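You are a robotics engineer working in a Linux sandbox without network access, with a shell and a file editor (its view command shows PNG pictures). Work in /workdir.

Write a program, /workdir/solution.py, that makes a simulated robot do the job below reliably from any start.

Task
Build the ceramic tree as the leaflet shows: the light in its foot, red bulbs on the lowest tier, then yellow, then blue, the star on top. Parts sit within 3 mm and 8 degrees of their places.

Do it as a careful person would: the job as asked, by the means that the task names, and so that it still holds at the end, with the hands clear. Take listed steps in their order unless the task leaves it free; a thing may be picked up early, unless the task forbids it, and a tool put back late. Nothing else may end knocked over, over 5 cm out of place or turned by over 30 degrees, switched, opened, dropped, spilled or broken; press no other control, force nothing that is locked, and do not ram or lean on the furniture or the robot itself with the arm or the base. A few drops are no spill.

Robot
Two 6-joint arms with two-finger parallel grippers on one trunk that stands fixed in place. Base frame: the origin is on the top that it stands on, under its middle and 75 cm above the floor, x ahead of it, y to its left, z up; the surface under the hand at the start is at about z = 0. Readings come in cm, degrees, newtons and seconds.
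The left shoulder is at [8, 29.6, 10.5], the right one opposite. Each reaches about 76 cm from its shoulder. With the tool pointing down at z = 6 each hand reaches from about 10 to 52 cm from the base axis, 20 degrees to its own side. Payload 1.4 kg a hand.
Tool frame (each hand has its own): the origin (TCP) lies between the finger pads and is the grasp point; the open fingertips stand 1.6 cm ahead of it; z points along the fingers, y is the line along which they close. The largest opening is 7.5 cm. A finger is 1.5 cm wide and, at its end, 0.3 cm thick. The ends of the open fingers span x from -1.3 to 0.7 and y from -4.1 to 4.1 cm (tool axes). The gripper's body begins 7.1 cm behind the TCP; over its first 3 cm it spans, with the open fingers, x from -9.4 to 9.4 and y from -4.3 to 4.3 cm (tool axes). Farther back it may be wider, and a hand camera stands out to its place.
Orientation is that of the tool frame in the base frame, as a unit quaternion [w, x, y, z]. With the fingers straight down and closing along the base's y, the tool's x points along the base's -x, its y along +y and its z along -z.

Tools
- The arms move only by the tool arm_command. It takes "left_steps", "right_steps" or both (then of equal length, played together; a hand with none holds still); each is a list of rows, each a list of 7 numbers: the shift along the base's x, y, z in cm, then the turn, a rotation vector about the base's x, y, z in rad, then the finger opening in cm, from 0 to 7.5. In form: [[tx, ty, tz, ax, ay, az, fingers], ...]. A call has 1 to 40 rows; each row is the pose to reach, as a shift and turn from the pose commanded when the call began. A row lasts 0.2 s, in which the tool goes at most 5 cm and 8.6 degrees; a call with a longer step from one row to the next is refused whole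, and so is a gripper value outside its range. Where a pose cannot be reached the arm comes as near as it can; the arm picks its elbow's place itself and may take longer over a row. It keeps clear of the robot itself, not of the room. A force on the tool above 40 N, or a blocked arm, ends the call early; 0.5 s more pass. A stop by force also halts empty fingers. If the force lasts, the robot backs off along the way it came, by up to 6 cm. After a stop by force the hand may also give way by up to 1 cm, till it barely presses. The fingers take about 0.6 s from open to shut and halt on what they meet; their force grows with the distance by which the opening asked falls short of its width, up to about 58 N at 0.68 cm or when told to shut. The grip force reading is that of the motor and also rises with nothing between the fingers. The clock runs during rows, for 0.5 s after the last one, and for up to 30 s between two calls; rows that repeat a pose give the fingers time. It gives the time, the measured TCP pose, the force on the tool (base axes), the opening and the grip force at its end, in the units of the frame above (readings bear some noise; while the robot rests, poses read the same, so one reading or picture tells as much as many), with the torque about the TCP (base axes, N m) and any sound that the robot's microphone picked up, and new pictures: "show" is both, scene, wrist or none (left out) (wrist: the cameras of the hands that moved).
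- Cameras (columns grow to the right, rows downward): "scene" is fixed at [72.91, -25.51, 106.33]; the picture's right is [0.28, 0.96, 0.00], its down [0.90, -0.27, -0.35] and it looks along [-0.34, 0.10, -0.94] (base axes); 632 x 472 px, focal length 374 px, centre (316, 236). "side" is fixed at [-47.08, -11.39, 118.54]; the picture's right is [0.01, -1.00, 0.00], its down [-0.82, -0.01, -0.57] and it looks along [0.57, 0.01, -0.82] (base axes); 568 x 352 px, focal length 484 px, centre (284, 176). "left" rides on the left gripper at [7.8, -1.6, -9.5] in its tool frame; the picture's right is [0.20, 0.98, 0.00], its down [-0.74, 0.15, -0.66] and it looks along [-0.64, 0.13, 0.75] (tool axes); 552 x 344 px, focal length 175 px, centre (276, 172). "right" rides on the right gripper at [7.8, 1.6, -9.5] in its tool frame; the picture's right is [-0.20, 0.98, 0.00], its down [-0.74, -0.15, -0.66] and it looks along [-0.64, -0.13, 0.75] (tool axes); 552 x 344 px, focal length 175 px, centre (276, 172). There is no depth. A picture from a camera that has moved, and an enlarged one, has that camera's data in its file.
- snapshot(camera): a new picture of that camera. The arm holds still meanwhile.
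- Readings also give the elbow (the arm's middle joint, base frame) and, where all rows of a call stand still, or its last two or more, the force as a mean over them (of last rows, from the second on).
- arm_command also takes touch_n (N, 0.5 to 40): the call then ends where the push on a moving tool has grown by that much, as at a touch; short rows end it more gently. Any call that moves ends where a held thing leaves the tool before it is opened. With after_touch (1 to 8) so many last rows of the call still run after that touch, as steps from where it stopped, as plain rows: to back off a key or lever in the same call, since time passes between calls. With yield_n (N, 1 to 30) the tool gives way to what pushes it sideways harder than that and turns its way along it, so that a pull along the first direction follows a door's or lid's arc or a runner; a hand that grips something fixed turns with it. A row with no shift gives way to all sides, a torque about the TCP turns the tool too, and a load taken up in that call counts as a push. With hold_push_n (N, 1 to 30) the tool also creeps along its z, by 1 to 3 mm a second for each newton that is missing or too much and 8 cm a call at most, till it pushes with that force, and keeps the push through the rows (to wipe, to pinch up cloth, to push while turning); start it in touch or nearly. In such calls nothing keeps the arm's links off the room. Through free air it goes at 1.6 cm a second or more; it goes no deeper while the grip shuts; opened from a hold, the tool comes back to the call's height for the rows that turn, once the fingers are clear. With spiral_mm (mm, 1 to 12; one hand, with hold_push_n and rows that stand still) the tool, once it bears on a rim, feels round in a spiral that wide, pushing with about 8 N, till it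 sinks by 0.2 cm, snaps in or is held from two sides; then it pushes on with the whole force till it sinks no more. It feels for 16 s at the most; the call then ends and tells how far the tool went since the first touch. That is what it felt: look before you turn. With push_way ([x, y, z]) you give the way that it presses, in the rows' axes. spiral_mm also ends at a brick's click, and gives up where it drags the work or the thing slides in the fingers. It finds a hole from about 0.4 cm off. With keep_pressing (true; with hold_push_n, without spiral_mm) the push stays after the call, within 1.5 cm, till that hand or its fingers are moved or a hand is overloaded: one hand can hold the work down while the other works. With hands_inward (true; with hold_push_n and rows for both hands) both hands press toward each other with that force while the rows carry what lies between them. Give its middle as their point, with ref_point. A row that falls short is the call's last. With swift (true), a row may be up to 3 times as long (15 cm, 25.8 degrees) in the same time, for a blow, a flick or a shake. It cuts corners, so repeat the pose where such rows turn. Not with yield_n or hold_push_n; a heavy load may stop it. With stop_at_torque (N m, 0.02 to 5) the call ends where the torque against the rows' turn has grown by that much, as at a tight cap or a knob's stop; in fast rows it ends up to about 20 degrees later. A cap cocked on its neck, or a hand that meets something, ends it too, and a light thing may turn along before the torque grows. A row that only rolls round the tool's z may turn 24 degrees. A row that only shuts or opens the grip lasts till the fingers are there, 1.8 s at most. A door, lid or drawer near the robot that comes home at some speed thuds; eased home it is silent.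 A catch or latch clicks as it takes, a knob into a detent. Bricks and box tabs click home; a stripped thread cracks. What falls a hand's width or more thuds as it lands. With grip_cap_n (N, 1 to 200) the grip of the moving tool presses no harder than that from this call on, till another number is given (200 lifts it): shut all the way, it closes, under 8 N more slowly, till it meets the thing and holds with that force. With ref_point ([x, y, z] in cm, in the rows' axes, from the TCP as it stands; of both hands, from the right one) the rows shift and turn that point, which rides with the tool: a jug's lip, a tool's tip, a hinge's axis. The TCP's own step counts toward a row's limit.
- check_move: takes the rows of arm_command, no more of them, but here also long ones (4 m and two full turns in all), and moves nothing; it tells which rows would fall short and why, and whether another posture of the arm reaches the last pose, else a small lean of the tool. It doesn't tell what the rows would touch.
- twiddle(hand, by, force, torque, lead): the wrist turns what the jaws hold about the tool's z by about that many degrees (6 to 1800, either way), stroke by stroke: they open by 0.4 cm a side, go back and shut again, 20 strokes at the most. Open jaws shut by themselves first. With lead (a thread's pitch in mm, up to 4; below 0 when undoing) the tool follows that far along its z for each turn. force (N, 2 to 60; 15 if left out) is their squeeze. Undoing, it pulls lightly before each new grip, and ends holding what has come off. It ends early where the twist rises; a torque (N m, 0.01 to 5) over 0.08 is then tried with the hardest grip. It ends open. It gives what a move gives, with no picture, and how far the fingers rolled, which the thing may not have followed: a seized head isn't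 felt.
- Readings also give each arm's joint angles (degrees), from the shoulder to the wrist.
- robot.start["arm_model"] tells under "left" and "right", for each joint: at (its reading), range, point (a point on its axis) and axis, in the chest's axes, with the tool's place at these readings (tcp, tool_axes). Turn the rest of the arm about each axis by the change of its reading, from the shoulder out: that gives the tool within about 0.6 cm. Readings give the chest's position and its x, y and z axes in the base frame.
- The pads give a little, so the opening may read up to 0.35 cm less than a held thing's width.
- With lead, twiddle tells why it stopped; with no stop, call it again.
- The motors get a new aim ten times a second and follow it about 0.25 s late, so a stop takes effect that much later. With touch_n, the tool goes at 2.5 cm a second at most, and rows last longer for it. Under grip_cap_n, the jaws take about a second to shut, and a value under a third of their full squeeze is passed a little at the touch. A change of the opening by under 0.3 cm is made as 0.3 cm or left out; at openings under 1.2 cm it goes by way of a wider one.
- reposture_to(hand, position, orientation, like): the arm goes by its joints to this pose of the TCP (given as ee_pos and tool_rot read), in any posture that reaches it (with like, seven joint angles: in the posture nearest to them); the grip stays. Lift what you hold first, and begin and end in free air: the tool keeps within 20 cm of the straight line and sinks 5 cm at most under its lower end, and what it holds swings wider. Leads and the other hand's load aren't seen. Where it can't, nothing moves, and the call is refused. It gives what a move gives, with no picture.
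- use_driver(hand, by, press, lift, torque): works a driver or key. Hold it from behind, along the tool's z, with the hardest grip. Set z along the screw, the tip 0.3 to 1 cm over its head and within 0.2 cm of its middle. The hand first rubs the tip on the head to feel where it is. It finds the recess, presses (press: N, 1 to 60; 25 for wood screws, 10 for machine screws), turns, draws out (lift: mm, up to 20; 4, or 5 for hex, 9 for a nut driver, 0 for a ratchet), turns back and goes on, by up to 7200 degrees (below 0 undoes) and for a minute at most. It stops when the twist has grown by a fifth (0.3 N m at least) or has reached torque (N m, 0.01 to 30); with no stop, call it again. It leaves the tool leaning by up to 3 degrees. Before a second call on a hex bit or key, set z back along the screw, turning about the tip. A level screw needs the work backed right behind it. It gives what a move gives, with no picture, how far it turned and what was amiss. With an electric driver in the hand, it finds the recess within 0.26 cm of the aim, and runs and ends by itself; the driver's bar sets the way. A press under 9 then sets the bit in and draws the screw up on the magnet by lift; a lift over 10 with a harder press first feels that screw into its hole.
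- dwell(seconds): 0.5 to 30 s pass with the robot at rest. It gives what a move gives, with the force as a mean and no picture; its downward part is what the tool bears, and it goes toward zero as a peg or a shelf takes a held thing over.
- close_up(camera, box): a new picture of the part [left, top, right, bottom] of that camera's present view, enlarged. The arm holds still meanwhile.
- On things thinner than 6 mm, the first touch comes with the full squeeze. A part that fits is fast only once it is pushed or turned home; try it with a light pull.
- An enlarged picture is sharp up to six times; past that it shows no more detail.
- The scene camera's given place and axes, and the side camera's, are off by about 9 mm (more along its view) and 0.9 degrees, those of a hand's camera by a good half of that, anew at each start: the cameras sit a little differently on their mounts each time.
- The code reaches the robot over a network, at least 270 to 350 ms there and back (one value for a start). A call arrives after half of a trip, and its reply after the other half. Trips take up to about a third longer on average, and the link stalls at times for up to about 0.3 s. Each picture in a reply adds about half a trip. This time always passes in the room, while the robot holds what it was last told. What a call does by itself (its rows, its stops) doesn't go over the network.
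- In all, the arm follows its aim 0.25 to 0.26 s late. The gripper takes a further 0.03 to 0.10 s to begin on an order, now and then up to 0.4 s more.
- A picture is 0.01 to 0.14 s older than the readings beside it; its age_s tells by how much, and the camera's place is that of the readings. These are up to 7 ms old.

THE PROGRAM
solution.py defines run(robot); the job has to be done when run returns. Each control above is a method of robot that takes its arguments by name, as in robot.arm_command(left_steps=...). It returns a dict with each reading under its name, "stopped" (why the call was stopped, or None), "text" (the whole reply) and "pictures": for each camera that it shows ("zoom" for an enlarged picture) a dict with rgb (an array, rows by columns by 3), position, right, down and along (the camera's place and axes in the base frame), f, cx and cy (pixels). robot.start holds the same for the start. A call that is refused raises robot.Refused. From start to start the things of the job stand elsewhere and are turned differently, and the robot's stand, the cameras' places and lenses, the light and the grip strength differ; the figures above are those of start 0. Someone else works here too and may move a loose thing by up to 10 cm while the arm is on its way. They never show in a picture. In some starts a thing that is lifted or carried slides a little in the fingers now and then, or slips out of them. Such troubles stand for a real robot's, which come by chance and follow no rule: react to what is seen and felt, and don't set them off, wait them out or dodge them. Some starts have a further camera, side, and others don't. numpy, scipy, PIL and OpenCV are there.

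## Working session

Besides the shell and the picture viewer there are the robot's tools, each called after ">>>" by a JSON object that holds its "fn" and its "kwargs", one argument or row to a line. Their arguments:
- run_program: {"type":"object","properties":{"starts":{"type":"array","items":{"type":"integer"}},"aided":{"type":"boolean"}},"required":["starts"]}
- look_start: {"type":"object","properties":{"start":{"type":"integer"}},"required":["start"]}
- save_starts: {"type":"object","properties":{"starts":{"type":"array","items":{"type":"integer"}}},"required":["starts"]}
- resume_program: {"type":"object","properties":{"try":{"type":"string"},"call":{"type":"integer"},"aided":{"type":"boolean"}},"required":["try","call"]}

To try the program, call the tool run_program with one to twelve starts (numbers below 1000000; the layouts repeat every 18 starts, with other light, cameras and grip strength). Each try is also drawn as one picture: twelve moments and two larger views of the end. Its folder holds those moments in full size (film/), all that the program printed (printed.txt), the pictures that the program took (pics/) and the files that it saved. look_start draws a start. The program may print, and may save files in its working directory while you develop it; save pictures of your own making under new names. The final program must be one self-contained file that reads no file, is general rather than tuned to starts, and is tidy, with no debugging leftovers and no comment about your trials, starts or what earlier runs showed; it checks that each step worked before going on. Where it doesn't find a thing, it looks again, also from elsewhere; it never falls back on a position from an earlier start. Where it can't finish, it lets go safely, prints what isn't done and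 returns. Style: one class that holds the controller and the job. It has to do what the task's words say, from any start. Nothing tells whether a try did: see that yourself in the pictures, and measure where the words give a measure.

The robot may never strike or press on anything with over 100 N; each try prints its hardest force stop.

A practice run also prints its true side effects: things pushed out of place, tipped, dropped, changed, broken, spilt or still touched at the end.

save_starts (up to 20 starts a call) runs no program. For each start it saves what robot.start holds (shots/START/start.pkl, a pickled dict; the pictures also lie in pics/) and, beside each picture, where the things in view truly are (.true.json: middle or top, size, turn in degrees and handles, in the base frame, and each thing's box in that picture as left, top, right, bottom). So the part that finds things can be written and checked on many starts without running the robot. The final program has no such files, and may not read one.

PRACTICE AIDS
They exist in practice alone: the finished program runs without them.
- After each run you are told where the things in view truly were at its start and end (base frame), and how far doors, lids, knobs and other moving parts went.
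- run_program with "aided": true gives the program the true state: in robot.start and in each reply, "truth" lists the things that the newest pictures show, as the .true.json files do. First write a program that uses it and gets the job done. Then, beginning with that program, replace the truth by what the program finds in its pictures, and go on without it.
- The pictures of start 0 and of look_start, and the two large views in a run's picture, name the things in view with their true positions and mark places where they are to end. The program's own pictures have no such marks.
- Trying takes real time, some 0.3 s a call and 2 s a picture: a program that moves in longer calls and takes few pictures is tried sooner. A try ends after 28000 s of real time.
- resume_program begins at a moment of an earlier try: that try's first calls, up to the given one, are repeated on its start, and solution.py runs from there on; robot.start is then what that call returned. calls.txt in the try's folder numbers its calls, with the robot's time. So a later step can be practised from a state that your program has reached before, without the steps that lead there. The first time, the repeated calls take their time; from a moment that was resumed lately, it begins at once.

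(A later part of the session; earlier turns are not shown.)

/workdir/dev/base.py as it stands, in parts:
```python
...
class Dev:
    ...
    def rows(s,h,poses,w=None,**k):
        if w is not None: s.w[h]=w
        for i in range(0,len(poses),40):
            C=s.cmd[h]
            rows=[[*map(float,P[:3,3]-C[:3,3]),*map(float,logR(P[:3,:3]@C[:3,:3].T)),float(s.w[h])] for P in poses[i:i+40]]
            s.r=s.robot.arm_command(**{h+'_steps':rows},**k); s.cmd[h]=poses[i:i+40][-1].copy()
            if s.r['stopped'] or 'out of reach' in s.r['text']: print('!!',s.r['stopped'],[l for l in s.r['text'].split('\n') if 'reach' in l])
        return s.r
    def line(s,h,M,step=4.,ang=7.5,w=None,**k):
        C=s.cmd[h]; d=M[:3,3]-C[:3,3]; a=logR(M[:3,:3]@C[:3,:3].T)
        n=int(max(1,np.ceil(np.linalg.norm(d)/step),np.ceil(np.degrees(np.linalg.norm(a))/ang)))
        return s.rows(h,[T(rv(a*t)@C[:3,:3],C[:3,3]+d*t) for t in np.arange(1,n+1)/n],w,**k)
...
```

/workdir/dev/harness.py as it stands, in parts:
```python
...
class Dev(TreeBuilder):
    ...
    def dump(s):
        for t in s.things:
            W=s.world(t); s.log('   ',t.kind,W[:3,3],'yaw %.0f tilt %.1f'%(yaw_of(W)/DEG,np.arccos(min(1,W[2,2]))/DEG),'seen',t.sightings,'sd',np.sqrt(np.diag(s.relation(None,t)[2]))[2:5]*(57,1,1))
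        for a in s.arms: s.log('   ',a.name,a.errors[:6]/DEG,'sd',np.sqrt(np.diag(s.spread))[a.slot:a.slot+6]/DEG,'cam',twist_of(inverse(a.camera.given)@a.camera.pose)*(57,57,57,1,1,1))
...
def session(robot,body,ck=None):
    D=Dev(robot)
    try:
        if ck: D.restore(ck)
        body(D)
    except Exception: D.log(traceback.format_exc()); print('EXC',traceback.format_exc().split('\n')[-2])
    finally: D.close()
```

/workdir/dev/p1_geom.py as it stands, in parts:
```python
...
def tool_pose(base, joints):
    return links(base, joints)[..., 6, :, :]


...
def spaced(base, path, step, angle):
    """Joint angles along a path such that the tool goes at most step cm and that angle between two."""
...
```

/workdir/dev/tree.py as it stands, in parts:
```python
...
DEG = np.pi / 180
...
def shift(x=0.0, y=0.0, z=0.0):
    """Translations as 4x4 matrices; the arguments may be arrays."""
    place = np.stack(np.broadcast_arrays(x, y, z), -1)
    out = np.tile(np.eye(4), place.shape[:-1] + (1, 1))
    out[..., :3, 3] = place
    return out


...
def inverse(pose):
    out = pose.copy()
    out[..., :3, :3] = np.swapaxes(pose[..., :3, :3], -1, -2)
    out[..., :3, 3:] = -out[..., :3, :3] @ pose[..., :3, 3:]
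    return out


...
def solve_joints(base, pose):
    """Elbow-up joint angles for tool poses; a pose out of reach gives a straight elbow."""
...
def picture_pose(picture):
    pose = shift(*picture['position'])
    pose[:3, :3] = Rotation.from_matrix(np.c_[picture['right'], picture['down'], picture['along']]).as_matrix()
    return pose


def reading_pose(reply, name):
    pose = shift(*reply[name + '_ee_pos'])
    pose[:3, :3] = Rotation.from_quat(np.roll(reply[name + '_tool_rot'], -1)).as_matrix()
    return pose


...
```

```bash
cd /workdir; cat > solution.py <<'E'
import sys; sys.path.insert(0,'/workdir/dev')
from harness import *
def body(D):
    arm=D.arms[1]; R=D.robot; rng=np.random.default_rng(1); out=[]
    c=arm.command.copy()
    def go(rows,tag):
        nonlocal c
        start,poses=tool_pose(arm.base,c),tool_pose(arm.base,rows)
        turns=Rotation.from_matrix(poses[:,:3,:3]@start[:3,:3].T).as_rotvec()
        r=R.arm_command(right_steps=np.c_[poses[:,:3,3]-start[:3,3],turns,np.full(len(rows),3.0)].tolist()); 
        p=R.close_up(camera='right',box=[100,100,200,160])['pictures']['zoom']
        out.append(dict(tag=tag,c0=c.copy(),rows=rows,read=reading_pose(r,'right'),pic=picture_pose(p),stopped=r['stopped'],F=r['right_contact_force'],J=r['right_joint angles'])); c=rows[-1].copy()
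    for q in ([-10,5,85,68,8,40],[-20,35,50,60,0,-40],[-30,-20,115,60,-20,10]):
        q=np.array(q)*DEG
        go(spaced(arm.base,np.array([c,q]),3,6*DEG)[1:],'big')
        for k in range(36):
            goal=q+rng.normal(size=6)*np.array([.4,.8,.8,.6,.5,.5])*DEG*(1 if k%6 else 3)
            n=(1,2,4)[k%3] if k%6 else 3
            go(np.linspace(c,goal,n+1)[1:],'small'); q=0.7*q+0.3*goal
    pickle.dump(out,open('fric.pkl','wb'))
def run(robot): session(robot,body)
E
```

```text
(no output)
```

>>> {"fn": "run_program", "kwargs": {
  "starts": [11,14]
}}

```text
start 11: the program ran to its end; ended at 229 s after 222 calls; force stops 0; side effects: none; picture: runs/013_start11/film.png
truly, at the start (base frame, cm): tree foot middle [39.4, -21.0, 2.8], turned -44.0 degrees; battery light middle [50.9, -18.3, 1.3], turned 126.0 degrees; large tree tier middle [57.3, -49.7, 3.0], turned -55.0 degrees; red peg bulb middle [22.3, -20.3, 1.9], turned -162.0 degrees; red peg bulb middle [44.3, -11.3, 1.9], turned 123.0 degrees; red peg bulb middle [30.6, -27.5, 1.9], turned 172.0 degrees; medium tree tier middle [58.0, -27.4, 2.8], turned -44.0 degrees; yellow peg bulb middle [32.0, 7.7, 1.9], turned 66.0 degrees; yellow peg bulb middle [23.6, 15.8, 1.9], turned -140.0 degrees; yellow peg bulb middle [26.4, 1.8, 1.9], turned 21.0 degrees; small tree tier middle [12.9, 6.8, 2.6], turned -70.0 degrees; blue peg bulb middle [1.5, -8.4, 1.9], turned -85.0 degrees; blue peg bulb middle [28.2, 18.4, 1.9], turned -45.0 degrees; blue peg bulb middle [21.9, -29.1, 1.9], turned 56.0 degrees; blue peg bulb middle [32.7, 13.3, 1.9], turned 0.0 degrees; tree tip middle [35.8, 2.9, 2.6], turned 43.0 degrees
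truly, at the end (base frame, cm): tree foot middle [39.4, -21.0, 2.8], turned -44.0 degrees; battery light middle [50.9, -18.3, 1.3], turned 126.0 degrees; large tree tier middle [57.3, -49.7, 3.0], turned -55.0 degrees; red peg bulb middle [22.3, -20.3, 1.9], turned -162.0 degrees; red peg bulb middle [44.3, -11.3, 1.9], turned 123.0 degrees; red peg bulb middle [30.6, -27.5, 1.9], turned 172.0 degrees; red peg bulb middle [26.7, -38.6, 1.9], turned 120.0 degrees; medium tree tier middle [58.0, -27.4, 2.8], turned -44.0 degrees; yellow peg bulb middle [32.0, 7.7, 1.9], turned 66.0 degrees; yellow peg bulb middle [23.6, 15.8, 1.9], turned -140.0 degrees; yellow peg bulb middle [47.8, -41.6, 1.9], turned 105.0 degrees; yellow peg bulb middle [26.4, 1.8, 1.9], turned 21.0 degrees; small tree tier middle [12.9, 6.8, 2.6], turned -70.0 degrees; blue peg bulb middle [1.5, -8.4, 1.9], turned -85.0 degrees; blue peg bulb middle [28.2, 18.4, 1.9], turned -45.0 degrees; blue peg bulb middle [32.7, 13.3, 1.9], turned 0.0 degrees

start 14: the program ran to its end; ended at 223 s after 222 calls; force stops 0; side effects: none; picture: runs/013_start14/film.png
truly, at the start (base frame, cm): tree foot middle [36.0, -25.9, 2.8], turned -46.0 degrees; battery light middle [26.1, -37.2, 1.3], turned -176.0 degrees; large tree tier middle [50.9, -52.7, 3.0], turned -72.0 degrees; red peg bulb middle [18.8, -15.7, 1.9], turned 113.0 degrees; red peg bulb middle [26.5, 3.3, 1.9], turned 44.0 degrees; red peg bulb middle [22.6, 5.0, 1.9], turned -72.0 degrees; red peg bulb middle [37.9, 1.8, 1.9], turned 127.0 degrees; medium tree tier middle [56.8, -24.0, 2.8], turned -42.0 degrees; yellow peg bulb middle [39.4, -14.6, 1.9], turned -139.0 degrees; yellow peg bulb middle [7.2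, -3.0, 1.9], turned 27.0 degrees; yellow peg bulb middle [43.0, -42.2, 1.9], turned 129.0 degrees; yellow peg bulb middle [20.2, -23.1, 1.9], turned -59.0 degrees; small tree tier middle [17.3, 9.7, 2.6], turned -38.0 degrees; blue peg bulb middle [45.7, -29.7, 1.9], turned 150.0 degrees; blue peg bulb middle [33.0, 10.3, 1.9], turned -116.0 degrees; blue peg bulb middle [11.8, 0.1, 1.9], turned -163.0 degrees
truly, at the end (base frame, cm): tree foot middle [36.0, -25.9, 2.8], turned -46.0 degrees; battery light middle [26.1, -37.2, 1.3], turned -176.0 degrees; large tree tier middle [50.9, -52.7, 3.0], turned -72.0 degrees; red peg bulb middle [18.8, -15.7, 1.9], turned 113.0 degrees; red peg bulb middle [26.5, 3.3, 1.9], turned 44.0 degrees; red peg bulb middle [22.6, 5.0, 1.9], turned -72.0 degrees; red peg bulb middle [37.9, 1.8, 1.9], turned 127.0 degrees; medium tree tier middle [56.8, -24.0, 2.8], turned -42.0 degrees; yellow peg bulb middle [39.4, -14.6, 1.9], turned -139.0 degrees; yellow peg bulb middle [7.2, -3.0, 1.9], turned 27.0 degrees; yellow peg bulb middle [43.0, -42.2, 1.9], turned 129.0 degrees; yellow peg bulb middle [20.2, -23.1, 1.9], turned -59.0 degrees; small tree tier middle [17.3, 9.7, 2.6], turned -38.0 degrees; blue peg bulb middle [45.7, -29.7, 1.9], turned 150.0 degrees; blue peg bulb middle [33.0, 10.3, 1.9], turned -116.0 degrees; blue peg bulb middle [11.8, 0.1, 1.9], turned -163.0 degrees
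```

```bash
cd /workdir; ls runs; tail -n 2 runs/01[34]*/dbg.txt
```

```text
002_start14
004_start16
005_start12
006_start13
007_start12
008_start31
009_start11
010_start11
011_start11
012_start11
013_start11
013_start14
==> runs/013_start11/dbg.txt <==
 222   207 END robot time 207 clock 229

==> runs/013_start14/dbg.txt <==
 222   202 END robot time 201 clock 222
```

```bash
cd /workdir/dev; export OMP_NUM_THREADS=1 OPENBLAS_NUM_THREADS=1; cat > fr0.py <<'E'
from tree import *
import pickle,sys,glob
from PIL import Image
np.set_printoptions(precision=2,suppress=True,linewidth=220)
def load(d):
    O=pickle.load(open(d+'/fric.pkl','rb')); base=np.array([6,-30,0.])
    T=np.array([o['read'] for o in O]); C=np.array([o['pic'] for o in O])
    A=np.concatenate([T[:,:3,:3],np.tile(np.eye(3),(len(T),1,1))],2).reshape(-1,6); b=(C[:,:3,3]-T[:,:3,3]).ravel()
    x=np.linalg.lstsq(A,b,rcond=None)[0]
    G=shift(*x[:3]); G[:3,:3]=Rotation.from_matrix((inverse(T)@C)[:,:3,:3]).mean().as_matrix()
    q=solve_joints(base,shift(*-x[3:])@C@inverse(G))/DEG; c=np.array([o['rows'][-1] for o in O])/DEG
    return O,q,c,x
if __name__=='__main__':
    ims=[]
    for d in sorted(glob.glob('../runs/013_*')):
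        O,q,c,x=load(d); print(x)
        for p in range(3):
            row=[]
            for j in range(6):
                im=np.full((230,260,3),255,np.uint8); cv2.line(im,(130,0),(130,230),(200,200,200)); cv2.line(im,(0,115),(260,115),(200,200,200))
                for v in(-1,1): cv2.line(im,(0,115+v*80),(260,115+v*80),(230,230,230))
                for k in range(37*p+1,37*p+37):
                    want=c[k,j]-q[k-1,j]; left=c[k,j]-q[k,j]
                    cv2.circle(im,(int(130+np.clip(want,-3,3)*42),int(115-left*80)),2,{1:(255,0,0),2:(0,160,0),4:(0,0,255),3:(0,0,0)}[len(O[k]['rows'])],-1)
                cv2.rectangle(im,(0,0),(259,229),(0,0,0)); row.append(im)
            ims.append(np.hstack(row))
    cv2.imwrite('../tmp/m.png',np.vstack(ims))
E
python3 fr0.py
```

```text
[ 7.79  1.61 -9.5  -0.1  -0.09  0.03]
[ 7.87  1.63 -9.42  0.13 -0.06  0.03]
```

View /workdir/tmp/m.png

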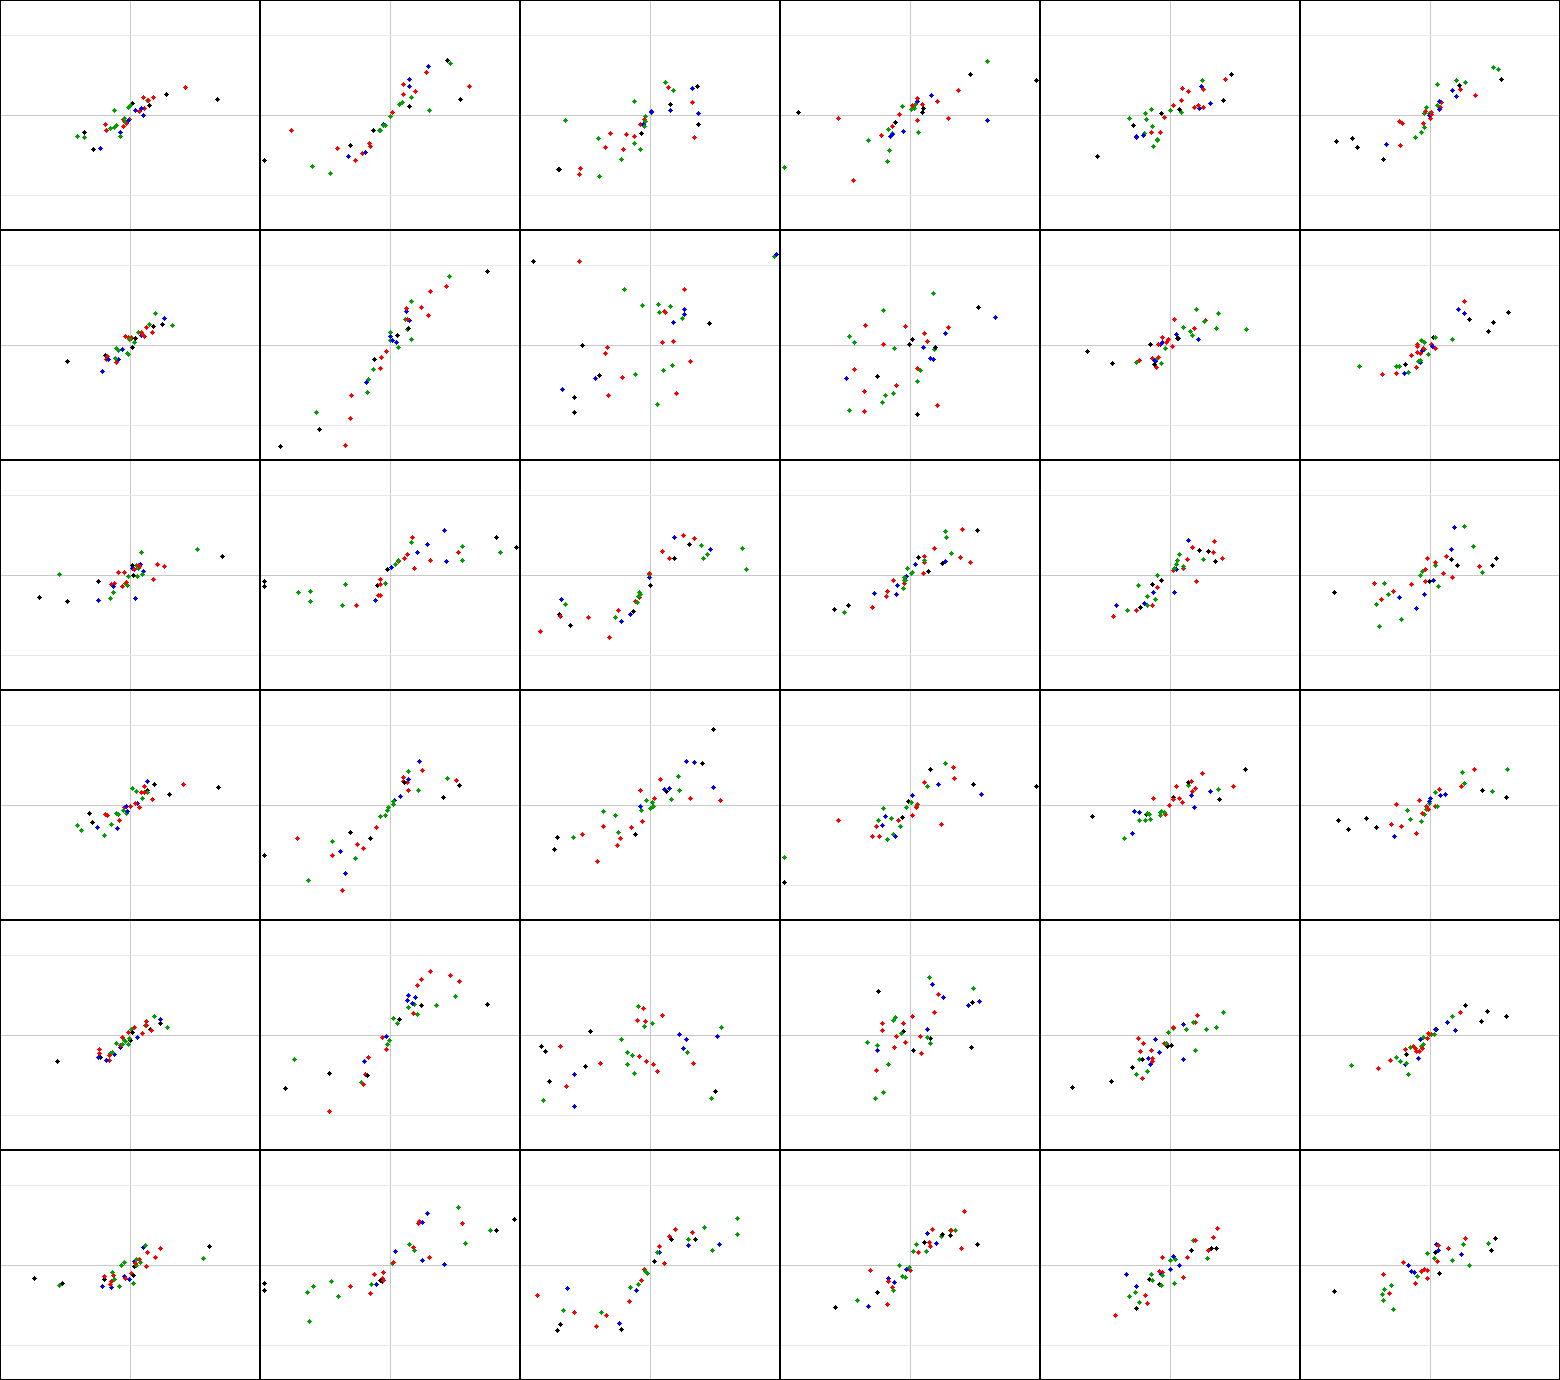

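```bash
cd /workdir/dev; export OMP_NUM_THREADS=1 OPENBLAS_NUM_THREADS=1; cat > fr1.py <<'E'
from fr0 import *
base=np.array([6,-30,0.])
O,q,c,x=load('../runs/013_start11')
for k in list(range(1,24))+list(range(38,74)):
    e=tool_pose(base,c[k]*DEG)[:3,3]-tool_pose(base,q[k]*DEG)[:3,3]
    f=lambda v:' '.join('%5.2f'%a for a in v)
    print('%2d'%k,len(O[k]['rows']),'dc',f(c[k]-c[k-1]),'|dq',f(q[k]-q[k-1]),'|c-q',f(c[k]-q[k]),'|',f(e),'|F',O[k]['F'])
E
python3 fr1.py
```

```text
 1 3 dc  0.41  1.97  0.79 -2.35  1.36  0.67 |dq -0.08  0.70  1.27 -2.69  0.96  0.34 |c-q  0.15  0.68 -0.12  0.04  0.50  0.37 |  0.12 -0.06 -0.34 |F [0.8, -0.3, 0.6]
 2 2 dc -0.51 -0.92 -0.26  1.82 -0.94 -0.20 |dq -0.41 -0.03 -0.02  1.18 -0.50 -0.20 |c-q  0.05 -0.20 -0.35  0.67  0.06  0.38 | -0.16  0.07  0.24 |F [0.7, -0.2, 0.3]
 3 4 dc -0.14 -0.46 -0.59  0.24  0.01 -0.34 |dq  0.02 -0.18 -0.71  0.96 -0.04  0.01 |c-q -0.11 -0.48 -0.23 -0.05  0.12  0.03 |  0.01 -0.10  0.40 |F [-0.1, -0.4, -1.3]
 4 1 dc -0.11 -0.11  0.28 -0.42  0.63  0.61 |dq -0.00 -0.12  0.01 -0.19  0.40  0.41 |c-q -0.22 -0.47  0.04 -0.27  0.35  0.23 |  0.01 -0.23  0.28 |F [1.0, 0.5, -0.2]
 5 2 dc -0.87 -1.37 -0.14 -0.14 -0.35 -0.24 |dq -0.80 -1.19 -0.09 -0.17 -0.05 -0.03 |c-q -0.28 -0.64 -0.02 -0.24  0.05  0.02 | -0.03 -0.18  0.41 |F [0.1, 0.7, -1.2]
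 6 4 dc  1.61  0.17 -0.20  1.40  0.25  0.26 |dq  0.98 -0.12 -0.11  0.86 -0.04  0.12 |c-q  0.34 -0.36 -0.11  0.31  0.34  0.15 | -0.12  0.14  0.23 |F [-0.7, -0.2, -0.9]
 7 3 dc -1.21 -3.33  0.61 -0.66 -2.07 -1.26 |dq -0.43 -3.12  0.36 -0.27 -1.21 -0.55 |c-q -0.43 -0.57  0.13 -0.09 -0.52 -0.55 | -0.15 -0.11  0.25 |F [0.1, 0.9, -0.5]
 8 2 dc  0.40  2.01 -0.36 -0.08  1.31  0.46 |dq -0.12  0.80  0.21 -0.28  0.35 -0.18 |c-q  0.09  0.64 -0.43  0.11  0.43  0.09 |  0.18 -0.10 -0.14 |F [-0.9, 0.3, 0.2]
 9 4 dc  0.26  1.24  0.31 -0.53  0.35 -0.07 |dq  0.27  1.53 -0.06 -0.27  0.69  0.06 |c-q  0.08  0.36 -0.06 -0.15  0.09 -0.04 |  0.13 -0.01 -0.16 |F [0.1, -0.2, -1.5]
10 1 dc  0.19 -1.36  0.55  0.33 -0.88  0.02 |dq  0.18 -0.49  0.43  0.01 -0.51 -0.02 |c-q  0.09 -0.51  0.06  0.17 -0.27 -0.00 | -0.15  0.16  0.24 |F [-0.1, -0.5, 0.4]
11 2 dc -0.22  0.82 -1.30 -0.66  0.54 -0.12 |dq -0.06  0.15 -0.95 -0.04  0.23  0.03 |c-q -0.08  0.15 -0.29 -0.44  0.04 -0.16 |  0.27 -0.12  0.12 |F [0.0, 0.6, -0.5]
12 4 dc  0.08  0.45 -0.77  0.62  0.54  0.01 |dq  0.05  0.32 -0.66  0.24  0.49 -0.04 |c-q -0.05  0.29 -0.40 -0.07  0.09 -0.11 |  0.17 -0.10  0.06 |F [-1.0, 0.5, -1.0]
13 3 dc -1.04  1.38  1.53  1.51 -0.95 -2.12 |dq -0.87  1.48  0.77  0.94 -0.73 -1.89 |c-q -0.22  0.19  0.36  0.50 -0.13 -0.33 | -0.33 -0.05 -0.34 |F [-0.6, -0.2, -0.1]
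14 2 dc  0.64 -1.62  0.19 -1.01 -0.45  0.96 |dq  0.24 -0.69  0.24 -0.33 -0.60  0.19 |c-q  0.18 -0.73  0.31 -0.18  0.01  0.43 | -0.09  0.15  0.27 |F [0.6, 0.1, 1.0]
15 4 dc  0.38  0.79 -0.95 -0.08  0.79  0.65 |dq  0.35  0.03 -0.21 -0.27  0.48  0.83 |c-q  0.21  0.03 -0.43  0.01  0.32  0.25 |  0.15  0.02  0.21 |F [-2.2, 0.1, -2.1]
16 1 dc  0.10 -0.18  0.28 -0.15  0.37 -1.29 |dq  0.33 -0.02 -0.03  0.07  0.61 -0.67 |c-q -0.01 -0.12 -0.12 -0.21  0.09 -0.37 |  0.08 -0.07  0.15 |F [0.0, 0.8, 0.1]
17 2 dc -0.30 -0.12 -1.09  0.31 -0.70  1.22 |dq -0.18 -0.05 -0.45  0.01 -0.38  0.44 |c-q -0.13 -0.19 -0.76  0.09 -0.23  0.41 |  0.18 -0.02  0.52 |F [-0.3, 0.3, -0.9]
18 4 dc -0.01  0.52  1.77  0.09 -0.21 -1.06 |dq -0.09  0.07  0.85 -0.03 -0.22 -0.54 |c-q -0.05  0.25  0.16  0.21 -0.22 -0.10 | -0.10  0.05 -0.25 |F [-0.8, 0.0, 0.4]
19 3 dc  2.14 -0.64 -2.34  0.10  0.02  1.81 |dq  1.89 -0.19 -1.49  0.28 -0.22  1.26 |c-q  0.20 -0.20 -0.69  0.03  0.02  0.44 |  0.19  0.11  0.49 |F [0.8, -0.3, -0.7]
20 2 dc -1.46  0.20  0.59  0.10 -0.32 -0.56 |dq -0.99  0.02 -0.01 -0.00  0.01 -0.14 |c-q -0.27 -0.02 -0.09  0.13 -0.31  0.01 | -0.04 -0.07  0.05 |F [-1.0, -0.7, -1.0]
21 4 dc  0.60 -1.23 -1.57  0.17  1.64 -0.73 |dq  0.12 -0.83 -0.99  0.17  0.89 -0.64 |c-q  0.21 -0.41 -0.67  0.13  0.44 -0.08 |  0.05 -0.01  0.58 |F [-1.1, 0.3, -0.9]
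22 1 dc -0.93  1.32  0.71 -0.56 -1.07  0.62 |dq -0.29  0.30  0.00 -0.18 -0.36  0.22 |c-q -0.42  0.61  0.03 -0.24 -0.26  0.31 |  0.18 -0.20 -0.34 |F [0.4, 0.7, 0.4]
23 2 dc  0.19 -0.11  0.33 -0.29 -0.04 -0.66 |dq  0.03  0.28 -0.04  0.04  0.02 -0.07 |c-q -0.26  0.22  0.41 -0.58 -0.32 -0.28 |  0.13 -0.11 -0.28 |F [0.1, 0.4, 0.4]
38 3 dc -0.53 -0.50 -0.80  0.10 -0.44  1.13 |dq -0.46  0.06 -0.83 -0.02 -0.47  0.63 |c-q -0.14  0.12 -0.38  0.01  0.01  0.32 |  0.04 -0.13  0.12 |F [1.8, -1.4, 1.0]
39 2 dc  0.24  0.24  0.03 -0.39 -0.32 -0.53 |dq  0.06  0.05  0.01 -0.34 -0.13 -0.26 |c-q  0.04  0.31 -0.37 -0.04 -0.19  0.05 |  0.17  0.03 -0.05 |F [-2.6, 2.1, -0.8]
40 4 dc -0.37 -0.52  0.66  0.46  0.24 -1.19 |dq -0.11 -0.05  0.26  0.38  0.07 -0.76 |c-q -0.22 -0.16  0.03  0.04 -0.01 -0.37 | -0.11 -0.19  0.12 |F [1.0, 0.9, 1.4]
41 1 dc  0.49  0.63 -1.33  0.29 -0.21  0.14 |dq  0.15  0.16 -0.89  0.36 -0.23 -0.01 |c-q  0.12  0.31 -0.41 -0.03  0.00 -0.22 |  0.19  0.03 -0.01 |F [-0.9, -0.8, -0.5]
42 2 dc -0.08 -0.29  0.95 -1.29  1.15  0.09 |dq -0.05 -0.13  0.79 -1.35  0.76 -0.08 |c-q  0.09  0.15 -0.25  0.04  0.40 -0.05 |  0.05 -0.05  0.03 |F [2.0, -1.4, 1.2]
43 4 dc -0.64  0.60 -0.40  0.87 -0.80  0.18 |dq -0.37  0.28 -0.24  0.69 -0.23  0.17 |c-q -0.18  0.46 -0.41  0.22 -0.17 -0.04 |  0.03 -0.13 -0.20 |F [-1.0, 0.6, -0.8]
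44 3 dc  0.73 -2.14  1.83 -0.98 -1.19  0.14 |dq  0.32 -0.62  1.14 -0.37 -1.13  0.00 |c-q  0.23 -1.05  0.27 -0.39 -0.23  0.09 |  0.03  0.29  0.82 |F [-0.1, 0.2, -0.3]
45 2 dc -0.03  1.07 -1.83  0.96  0.03 -0.60 |dq  0.05 -0.04  0.02 -0.08  0.03 -0.16 |c-q  0.16  0.05 -1.58  0.65 -0.23 -0.35 |  0.20  0.12  0.80 |F [-0.8, -0.4, -1.3]
46 4 dc -0.11 -0.96  0.51 -0.29  1.07 -0.10 |dq -0.04 -0.27 -0.97  0.21  0.53 -0.31 |c-q  0.08 -0.64 -0.10  0.14  0.31 -0.13 | -0.14  0.03  0.60 |F [1.6, -1.1, 0.1]
47 1 dc -0.26  1.03 -1.98  1.88 -0.66 -0.04 |dq -0.13 -0.03 -1.53  1.68 -0.17 -0.10 |c-q -0.05  0.42 -0.55  0.35 -0.19 -0.07 |  0.06 -0.02 -0.11 |F [-3.9, 2.6, -2.3]
48 2 dc  0.52 -0.22 -0.05 -0.93  0.67  0.03 |dq  0.21  0.23 -1.30  0.06  0.32  0.07 |c-q  0.25 -0.03  0.70 -0.63  0.17 -0.11 |  0.16  0.13 -0.26 |F [-3.7, 1.3, -2.4]
49 4 dc -0.35  0.41  0.27 -0.00 -0.20 -0.18 |dq -0.21 -0.06  1.17 -0.64 -0.10 -0.27 |c-q  0.11  0.45 -0.21  0.01  0.07 -0.02 |  0.14  0.03 -0.27 |F [1.3, 0.0, 0.0]
50 3 dc -1.59 -0.81 -1.59  1.62  0.15  1.41 |dq -1.27 -0.19 -1.14  1.16  0.13  1.22 |c-q -0.21 -0.18 -0.65  0.47  0.09  0.17 | -0.17 -0.15  0.45 |F [2.7, -1.0, 0.8]
51 2 dc  1.22  0.59  0.84 -0.86  0.74 -0.98 |dq  0.77  0.22 -0.32  0.22  0.54 -0.53 |c-q  0.24  0.20  0.51 -0.61  0.29 -0.27 |  0.21  0.05 -0.34 |F [-2.6, 0.8, -2.0]
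52 4 dc -0.27 -0.27  0.05 -0.70 -0.56 -0.04 |dq -0.13  0.01  0.52 -1.01 -0.11 -0.32 |c-q  0.09 -0.09  0.04 -0.31 -0.15  0.01 |  0.14  0.08  0.11 |F [-2.8, -0.3, -1.7]
53 1 dc  0.74  0.09  0.53  0.87 -0.20  0.82 |dq  0.50 -0.11  0.29  0.74 -0.15  0.44 |c-q  0.33  0.11  0.28 -0.18 -0.20  0.39 |  0.17  0.34 -0.25 |F [2.8, -0.3, 2.4]
54 2 dc -0.66 -0.65 -0.47 -0.47 -0.60 -0.52 |dq -0.29  0.06 -0.68  0.06 -0.58 -0.16 |c-q -0.04 -0.60  0.49 -0.71 -0.22  0.03 |  0.06  0.01  0.36 |F [1.1, -0.1, 0.0]
55 4 dc -0.49  1.57  0.14 -0.34  0.04 -0.18 |dq -0.38  0.30  1.23 -1.29 -0.27 -0.11 |c-q -0.15  0.67 -0.60  0.24  0.09 -0.04 |  0.07 -0.20 -0.26 |F [-4.1, 1.9, -2.1]
56 3 dc  0.20 -3.29 -2.16 -0.07 -0.46  1.54 |dq  0.08 -1.35 -3.81  1.04 -0.13  1.22 |c-q -0.03 -1.26  1.04 -0.87 -0.24  0.28 | -0.12  0.11  0.64 |F [-1.7, 0.8, -0.9]
57 2 dc  0.64  1.77  1.92 -0.57  0.87 -1.00 |dq  0.22  0.43  1.86 -0.62  0.18 -0.45 |c-q  0.39  0.07  1.11 -0.82  0.44 -0.27 |  0.19  0.16 -0.55 |F [-2.5, 0.6, -2.1]
58 4 dc -0.12  1.27 -2.09  0.72 -0.77  0.31 |dq  0.11  0.61 -0.36 -0.34 -0.06  0.03 |c-q  0.16  0.73 -0.63  0.24 -0.28  0.01 |  0.26  0.15 -0.32 |F [-0.8, 0.3, -0.4]
59 1 dc -0.66 -1.29  1.44  0.26  0.42 -0.60 |dq -0.32 -0.09  0.37  0.66  0.01 -0.24 |c-q -0.18 -0.47  0.45 -0.16  0.13 -0.35 | -0.19 -0.17  0.18 |F [-0.6, 0.3, -1.6]
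60 2 dc  0.15  0.99 -0.12 -1.27  0.40  0.49 |dq  0.08 -0.03  0.65 -1.53  0.41  0.04 |c-q -0.12  0.55 -0.32  0.10  0.12  0.09 |  0.06 -0.17 -0.30 |F [0.3, -0.2, 1.4]
61 4 dc  0.50 -0.76  0.67  0.07 -0.01 -0.39 |dq  0.17  0.07 -0.08  0.47 -0.21 -0.21 |c-q  0.21 -0.29  0.42 -0.30  0.32 -0.09 |  0.01  0.10  0.07 |F [1.6, -1.3, -0.1]
62 3 dc  0.56  2.60 -2.23  0.35 -0.14  1.96 |dq  0.52  1.40 -0.97 -0.01  0.10  1.46 |c-q  0.26  0.91 -0.84  0.06  0.08  0.40 |  0.36  0.12 -0.31 |F [-2.1, 1.3, -2.2]
63 2 dc -0.28 -2.66  1.60  0.51  1.02 -2.09 |dq -0.09 -0.91  0.43  0.64  0.90 -1.41 |c-q  0.07 -0.84  0.34 -0.06  0.21 -0.27 | -0.19  0.06  0.56 |F [3.4, -1.5, 1.5]
64 4 dc -0.41  1.75 -1.34 -1.03 -0.48  1.10 |dq -0.18  0.54 -0.98 -0.52 -0.29  0.28 |c-q -0.17  0.37 -0.03 -0.58  0.01  0.55 |  0.20 -0.21 -0.20 |F [-3.2, 0.9, -1.5]
65 1 dc -0.12 -0.31  0.85  1.42 -0.18  0.14 |dq -0.10  0.01  0.44  0.70 -0.20  0.25 |c-q -0.18  0.05  0.38  0.14  0.03  0.44 | -0.18 -0.09 -0.32 |F [0.0, 0.1, -0.2]
66 2 dc -0.17 -0.45 -0.14  0.05  0.29 -0.72 |dq -0.18 -0.09 -0.17  0.64  0.10 -0.08 |c-q -0.17 -0.31  0.41 -0.46  0.22 -0.20 | -0.06 -0.22  0.13 |F [1.0, -1.0, 0.7]
67 4 dc  0.53  0.72 -0.04 -0.63 -0.30 -0.58 |dq  0.25  0.10 -0.03 -0.25 -0.11 -0.43 |c-q  0.11  0.31  0.41 -0.84  0.03 -0.35 |  0.31 -0.04 -0.34 |F [-0.9, 0.0, 0.2]
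68 3 dc  0.04  0.13 -2.01  1.44 -1.99 -0.23 |dq  0.06  0.23 -1.60  0.64 -1.88 -0.34 |c-q  0.09  0.21 -0.00 -0.04 -0.09 -0.24 |  0.10  0.06 -0.17 |F [-0.9, 0.8, -1.1]
69 2 dc -0.35  1.20  0.17 -0.60  1.91  0.77 |dq -0.20  0.55  0.91 -1.07  1.63  0.46 |c-q -0.06  0.86 -0.74  0.43  0.19  0.06 |  0.08 -0.15 -0.39 |F [-3.1, 1.7, -2.1]
70 4 dc  0.61 -1.92 -0.93  0.22 -0.93 -0.30 |dq  0.39  0.20 -2.72  1.42 -0.54 -0.13 |c-q  0.15 -1.25  1.05 -0.76 -0.19 -0.10 | -0.07  0.23  0.63 |F [2.1, -1.2, 1.3]
71 1 dc -0.80  1.40  1.97 -0.75  0.87  0.17 |dq -0.32  0.11  1.88 -1.10  0.61  0.09 |c-q -0.33  0.04  1.13 -0.42  0.07 -0.02 | -0.19 -0.28 -0.64 |F [0.9, -1.1, 0.9]
72 2 dc  0.27 -0.54 -0.65  0.67 -0.16 -0.22 |dq  0.05 -0.08  0.00  0.57 -0.05 -0.04 |c-q -0.11 -0.43  0.48 -0.32 -0.05 -0.20 | -0.08 -0.07  0.16 |F [-4.2, 2.2, -1.6]
73 4 dc  0.44 -0.52  0.34 -0.01  0.63 -0.13 |dq  0.21 -0.03  0.13  0.18  0.38 -0.05 |c-q  0.12 -0.92  0.69 -0.50  0.20 -0.28 | -0.09  0.07  0.51 |F [2.2, -1.2, 1.5]
```

```bash
cd /workdir/dev; export OMP_NUM_THREADS=1 OPENBLAS_NUM_THREADS=1; cat > fr2.py <<'E'
from fr0 import *
base=np.array([6,-30,0.])
D=[load(d) for d in sorted(glob.glob('../runs/013_*'))]
for p in range(3):
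    Xs,Ys=[],[]
    for n,(O,q,c,x) in enumerate(D):
        for k in range(37*p+2,37*p+37):
            if len(O[k]['rows'])==3: continue
            Xs.append(np.r_[c[k]-c[k-1],c[k-1]-q[k-1],n,1-n]); Ys.append(q[k]-q[k-1])
    Xs,Ys=np.array(Xs),np.array(Ys); W=np.linalg.lstsq(Xs,Ys,rcond=None)[0]; print(W.T); print('res',(Ys-Xs@W).std(0)*np.sqrt(len(Xs)/(len(Xs)-14)))
E
python3 fr2.py
```

```text
[[ 0.72  0.02 -0.02 -0.02 -0.06 -0.    0.42 -0.02 -0.07 -0.04  0.03  0.05 -0.   -0.01]
 [ 0.05  0.6  -0.06  0.03 -0.05 -0.12  0.2   0.61  0.13  0.2   0.17 -0.46  0.08  0.08]
 [-0.   -0.01  0.76  0.05  0.05  0.12  0.05 -0.08  0.72 -0.08 -0.23  0.32 -0.01  0.05]
 [-0.02  0.05  0.01  0.74 -0.02 -0.13  0.01 -0.07  0.1   0.93 -0.03 -0.2   0.06  0.1 ]
 [-0.06 -0.01  0.01  0.    0.75 -0.02 -0.01  0.08 -0.03 -0.04  0.66 -0.07  0.01 -0.  ]
 [ 0.03  0.02 -0.04 -0.05 -0.04  0.64  0.01 -0.04 -0.05 -0.09 -0.01  0.65 -0.01 -0.05]]
res [0.09 0.2  0.2  0.19 0.13 0.12]
[[ 0.61 -0.01  0.02  0.01 -0.    0.01  0.43 -0.04  0.03  0.08  0.12  0.06  0.06  0.  ]
 [ 0.14  0.42 -0.02 -0.06 -0.06  0.13  0.36  0.51  0.08  0.14 -0.23  0.18  0.02  0.09]
 [-0.16  0.1   0.61  0.07  0.3  -0.22 -0.12  0.04  0.53 -0.7   0.02 -0.16  0.04 -0.24]
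 [ 0.22 -0.06  0.12  0.73 -0.19  0.13  0.16 -0.04  0.25  1.36  0.    0.15  0.05  0.25]
 [-0.01 -0.01 -0.03  0.02  0.78  0.01  0.2  -0.02  0.05  0.09  0.85  0.15  0.15 -0.  ]
 [ 0.04  0.01 -0.01  0.03  0.    0.64 -0.07  0.    0.05  0.05 -0.13  0.53  0.01  0.  ]]
res [0.06 0.22 0.4  0.3  0.14 0.11]
[[ 0.82  0.   -0.02  0.   -0.02  0.03  0.64  0.01 -0.07 -0.03 -0.04 -0.03  0.04  0.01]
 [-0.02  0.76 -0.01 -0.06  0.11 -0.08  0.03  0.72 -0.07 -0.01  0.05 -0.27 -0.02 -0.03]
 [ 0.02  0.03  0.75  0.07 -0.12 -0.05  0.11  0.05  1.05 -0.01  0.29 -0.07  0.09  0.12]
 [ 0.04  0.02 -0.01  0.61 -0.01  0.02 -0.02  0.04 -0.04  0.52 -0.09 -0.03 -0.03 -0.  ]
 [ 0.03 -0.03 -0.01 -0.    0.63  0.    0.32 -0.02 -0.02  0.03  0.57 -0.06  0.07  0.04]
 [ 0.05 -0.    0.02 -0.   -0.01  0.75  0.21 -0.02 -0.12 -0.01 -0.01  0.73  0.01 -0.  ]]
res [0.12 0.18 0.18 0.14 0.14 0.18]
```

```bash
cd /workdir/dev; export OMP_NUM_THREADS=1 OPENBLAS_NUM_THREADS=1; cat > fr3.py <<'E'
from fr0 import *
base=np.array([6,-30,0.])
O,q,c,x=load('../runs/013_start11')
J=np.array([np.array(o['J'])[[0,1,3,4,5,6]]-(0,0,0,0,90,0) for o in O]); r=solve_joints(base,np.array([o['read'] for o in O]))/DEG
f=lambda v:' '.join('%5.2f'%a for a in v)
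for p in range(3): s=slice(37*p,37*p+37); print('pic-J',(q-J)[s].mean(0),(q-J)[s].std(0),'read-J',(r-J)[s].mean(0),(r-J)[s].std(0))
for k in range(44,60):
    print('%2d'%k,len(O[k]['rows']),'dc',f(c[k]-c[k-1]),'|dJ',f(J[k]-J[k-1]),'|c-J',f(c[k]-J[k]),'|q-J',f(q[k]-J[k]))
E
python3 fr3.py
```

```text
pic-J [-0.01  0.03 -0.04  0.04  0.01 -0.  ] [0.05 0.04 0.06 0.04 0.03 0.03] read-J [-0.02  0.01 -0.03  0.02 -0.01  0.  ] [0.04 0.06 0.08 0.07 0.06 0.06]
pic-J [-0.    0.   -0.03  0.04 -0.01 -0.01] [0.06 0.05 0.1  0.05 0.04 0.04] read-J [ 0.   -0.01 -0.01  0.01  0.01 -0.01] [0.03 0.07 0.14 0.11 0.07 0.04]
pic-J [ 0.01  0.01 -0.01  0.02  0.01  0.02] [0.06 0.05 0.05 0.04 0.04 0.04] read-J [ 0.01  0.01 -0.01  0.02  0.02  0.02] [0.05 0.04 0.05 0.05 0.06 0.06]
44 3 dc  0.73 -2.14  1.83 -0.98 -1.19  0.14 |dJ  0.30 -0.60  1.20 -0.40 -1.10  0.00 |c-J  0.24 -1.08  0.24 -0.33 -0.27  0.06 |q-J  0.01 -0.03 -0.03  0.06 -0.04 -0.03
45 2 dc -0.03  1.07 -1.83  0.96  0.03 -0.60 |dJ  0.10  0.00 -0.10  0.00  0.00 -0.20 |c-J  0.11 -0.01 -1.49  0.63 -0.24 -0.34 |q-J -0.04 -0.07  0.08 -0.01 -0.01  0.01
46 4 dc -0.11 -0.96  0.51 -0.29  1.07 -0.10 |dJ -0.10 -0.40 -0.70  0.10  0.50 -0.30 |c-J  0.10 -0.57 -0.29  0.24  0.33 -0.13 |q-J  0.02  0.06 -0.18  0.10  0.02 -0.00
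47 1 dc -0.26  1.03 -1.98  1.88 -0.66 -0.04 |dJ -0.20  0.00 -1.40  1.70 -0.10 -0.10 |c-J  0.04  0.45 -0.87  0.42 -0.24 -0.08 |q-J  0.09  0.03 -0.31  0.08 -0.05 -0.00
48 2 dc  0.52 -0.22 -0.05 -0.93  0.67  0.03 |dJ  0.30  0.30 -1.60  0.10  0.30  0.10 |c-J  0.26 -0.06  0.69 -0.60  0.14 -0.15 |q-J  0.00 -0.04 -0.01  0.03 -0.03 -0.03
49 4 dc -0.35  0.41  0.27 -0.00 -0.20 -0.18 |dJ -0.30 -0.10  1.20 -0.70 -0.10 -0.30 |c-J  0.21  0.45 -0.24  0.10  0.04 -0.03 |q-J  0.10 -0.00 -0.04  0.09 -0.03 -0.00
50 3 dc -1.59 -0.81 -1.59  1.62  0.15  1.41 |dJ -1.10 -0.10 -1.40  1.30  0.10  1.30 |c-J -0.29 -0.27 -0.44  0.42  0.08  0.08 |q-J -0.08 -0.09  0.22 -0.05 -0.00 -0.09
51 2 dc  1.22  0.59  0.84 -0.86  0.74 -0.98 |dJ  0.70  0.10  0.00  0.10  0.60 -0.60 |c-J  0.24  0.22  0.41 -0.54  0.22 -0.29 |q-J -0.00  0.03 -0.10  0.07 -0.06 -0.02
52 4 dc -0.27 -0.27  0.05 -0.70 -0.56 -0.04 |dJ -0.10  0.00  0.50 -1.00 -0.20 -0.30 |c-J  0.06 -0.05 -0.04 -0.25 -0.13 -0.03 |q-J -0.03  0.04 -0.08  0.06  0.02 -0.04
53 1 dc  0.74  0.09  0.53  0.87 -0.20  0.82 |dJ  0.50  0.00  0.10  0.80 -0.10  0.40 |c-J  0.30  0.04  0.39 -0.18 -0.23  0.39 |q-J -0.03 -0.07  0.11  0.00 -0.03 -0.00
54 2 dc -0.66 -0.65 -0.47 -0.47 -0.60 -0.52 |dJ -0.20  0.00 -0.50  0.00 -0.50 -0.10 |c-J -0.15 -0.61  0.42 -0.65 -0.33 -0.03 |q-J -0.11 -0.01 -0.08  0.07 -0.11 -0.06
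55 4 dc -0.49  1.57  0.14 -0.34  0.04 -0.18 |dJ -0.40  0.20  1.10 -1.20 -0.40 -0.10 |c-J -0.24  0.76 -0.54  0.21  0.11 -0.11 |q-J -0.09  0.09  0.06 -0.03  0.02 -0.07
56 3 dc  0.20 -3.29 -2.16 -0.07 -0.46  1.54 |dJ -0.10 -1.40 -3.50  0.90 -0.10  1.20 |c-J  0.06 -1.13  0.79 -0.75 -0.25  0.23 |q-J  0.09  0.13 -0.25  0.12 -0.01 -0.05
57 2 dc  0.64  1.77  1.92 -0.57  0.87 -1.00 |dJ  0.30  0.50  1.70 -0.60  0.20 -0.50 |c-J  0.40  0.14  1.02 -0.72  0.41 -0.27 |q-J  0.01  0.07 -0.09  0.10 -0.03  0.00
58 4 dc -0.12  1.27 -2.09  0.72 -0.77  0.31 |dJ  0.10  0.60 -0.30 -0.30 -0.10  0.00 |c-J  0.18  0.81 -0.77  0.30 -0.26  0.04 |q-J  0.01  0.08 -0.15  0.06  0.02  0.03
59 1 dc -0.66 -1.29  1.44  0.26  0.42 -0.60 |dJ -0.30  0.00  0.20  0.70  0.00 -0.20 |c-J -0.19 -0.48  0.47 -0.14  0.16 -0.36 |q-J -0.00 -0.01  0.02  0.02  0.03 -0.01
```

```bash
cd /workdir; cat > solution.py <<'E'
import sys; sys.path.insert(0,'/workdir/dev')
from harness import *
def body(D):
    arm=D.arms[1]; R=D.robot; rng=np.random.default_rng(1); out=[]
    c=arm.command.copy()
    def go(rows,tag):
        nonlocal c
        start,poses=tool_pose(arm.base,c),tool_pose(arm.base,rows)
        turns=Rotation.from_matrix(poses[:,:3,:3]@start[:3,:3].T).as_rotvec()
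        r=R.arm_command(right_steps=np.c_[poses[:,:3,3]-start[:3,3],turns,np.full(len(rows),3.0)].tolist()); 
        p=R.close_up(camera='right',box=[100,100,200,160])['pictures']['zoom']
        out.append(dict(tag=tag,c0=c.copy(),rows=rows,read=reading_pose(r,'right'),pic=picture_pose(p),stopped=r['stopped'],F=r['right_contact_force'],J=r['right_joint angles'])); c=rows[-1].copy()
    dl=np.array([1,-1.5,-2,2,1,1])*DEG
    modes={'same':[1,1,.66,.33,0],'fast':[1,1,0],'slow':[1,1,.8,.6,.4,.2,.1,0],'dith':[.9,-.75,.6,-.5,.4,-.3,.2,-.1,0],'dith2':[.7,.7,-.55,-.55,.4,.4,-.25,-.25,.1,0]}
    for q in ([-10,5,85,68,8,40],[-20,33,60,60,0,-40]):
        q=np.array(q)*DEG
        go(spaced(arm.base,np.array([c,q]),3,6*DEG)[1:],'big')
        for tag,prof in modes.items():
            for k in range(9):
                goal=solve_joints(arm.base,shift(*rng.normal(size=3)*(0.12 if k>3 else 0))@tool_pose(arm.base,q))
                go(goal+np.outer(prof,dl),tag)
    pickle.dump(out,open('fric.pkl','wb'))
def run(robot): session(robot,body)
E
cd dev; cat > fr4.py <<'E'
from fr0 import *
base=np.array([6,-30,0.]); f=lambda v:' '.join('%5.2f'%a for a in v)
for d in sorted(glob.glob('../runs/%03d_*'%int(sys.argv[1]))):
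    O,q,c,x=load(d); print(d)
    e=tool_pose(base,c*DEG)[:,:3,3]-tool_pose(base,q*DEG)[:,:3,3]
    k=0
    while k<len(O):
        if O[k]['tag']=='big': k+=1; continue
        a,b=slice(k+1,k+4),slice(k+1,k+9)
        print(O[k]['tag'].ljust(5),'c-q',f((c-q)[b].mean(0)),'sd',f((c-q)[b].std(0)),'| e',f(e[b].mean(0)),'sd same',f(e[a].std(0)),'all',f(e[b].std(0))); k+=9
E
```

```text
(no output)
```

>>> {"fn": "run_program", "kwargs": {
  "starts": [11]
}}

```text
start 11: the program ran to its end; ended at 268 s after 184 calls; force stops 0; side effects: none; picture: runs/014_start11/film.png
truly, at the start (base frame, cm): tree foot middle [39.4, -21.0, 2.8], turned -44.0 degrees; battery light middle [50.9, -18.3, 1.3], turned 126.0 degrees; large tree tier middle [57.3, -49.7, 3.0], turned -55.0 degrees; red peg bulb middle [22.3, -20.3, 1.9], turned -162.0 degrees; red peg bulb middle [44.3, -11.3, 1.9], turned 123.0 degrees; red peg bulb middle [30.6, -27.5, 1.9], turned 172.0 degrees; medium tree tier middle [58.0, -27.4, 2.8], turned -44.0 degrees; yellow peg bulb middle [32.0, 7.7, 1.9], turned 66.0 degrees; yellow peg bulb middle [23.6, 15.8, 1.9], turned -140.0 degrees; yellow peg bulb middle [26.4, 1.8, 1.9], turned 21.0 degrees; small tree tier middle [12.9, 6.8, 2.6], turned -70.0 degrees; blue peg bulb middle [1.5, -8.4, 1.9], turned -85.0 degrees; blue peg bulb middle [28.2, 18.4, 1.9], turned -45.0 degrees; blue peg bulb middle [21.9, -29.1, 1.9], turned 56.0 degrees; blue peg bulb middle [32.7, 13.3, 1.9], turned 0.0 degrees; tree tip middle [35.8, 2.9, 2.6], turned 43.0 degrees
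truly, at the end (base frame, cm): tree foot middle [39.4, -21.0, 2.8], turned -44.0 degrees; battery light middle [50.9, -18.3, 1.3], turned 126.0 degrees; large tree tier middle [57.3, -49.7, 3.0], turned -55.0 degrees; red peg bulb middle [22.3, -20.3, 1.9], turned -162.0 degrees; red peg bulb middle [44.3, -11.3, 1.9], turned 123.0 degrees; red peg bulb middle [30.6, -27.5, 1.9], turned 172.0 degrees; medium tree tier middle [58.0, -27.4, 2.8], turned -44.0 degrees; yellow peg bulb middle [32.0, 7.7, 1.9], turned 66.0 degrees; yellow peg bulb middle [23.6, 15.8, 1.9], turned -140.0 degrees; yellow peg bulb middle [47.8, -41.6, 1.9], turned 105.0 degrees; yellow peg bulb middle [26.4, 1.8, 1.9], turned 21.0 degrees; small tree tier middle [12.9, 6.8, 2.6], turned -70.0 degrees; blue peg bulb middle [1.5, -8.4, 1.9], turned -85.0 degrees; blue peg bulb middle [28.2, 18.4, 1.9], turned -45.0 degrees; blue peg bulb middle [21.9, -29.1, 1.9], turned 56.0 degrees; blue peg bulb middle [32.7, 13.3, 1.9], turned 0.0 degrees
```

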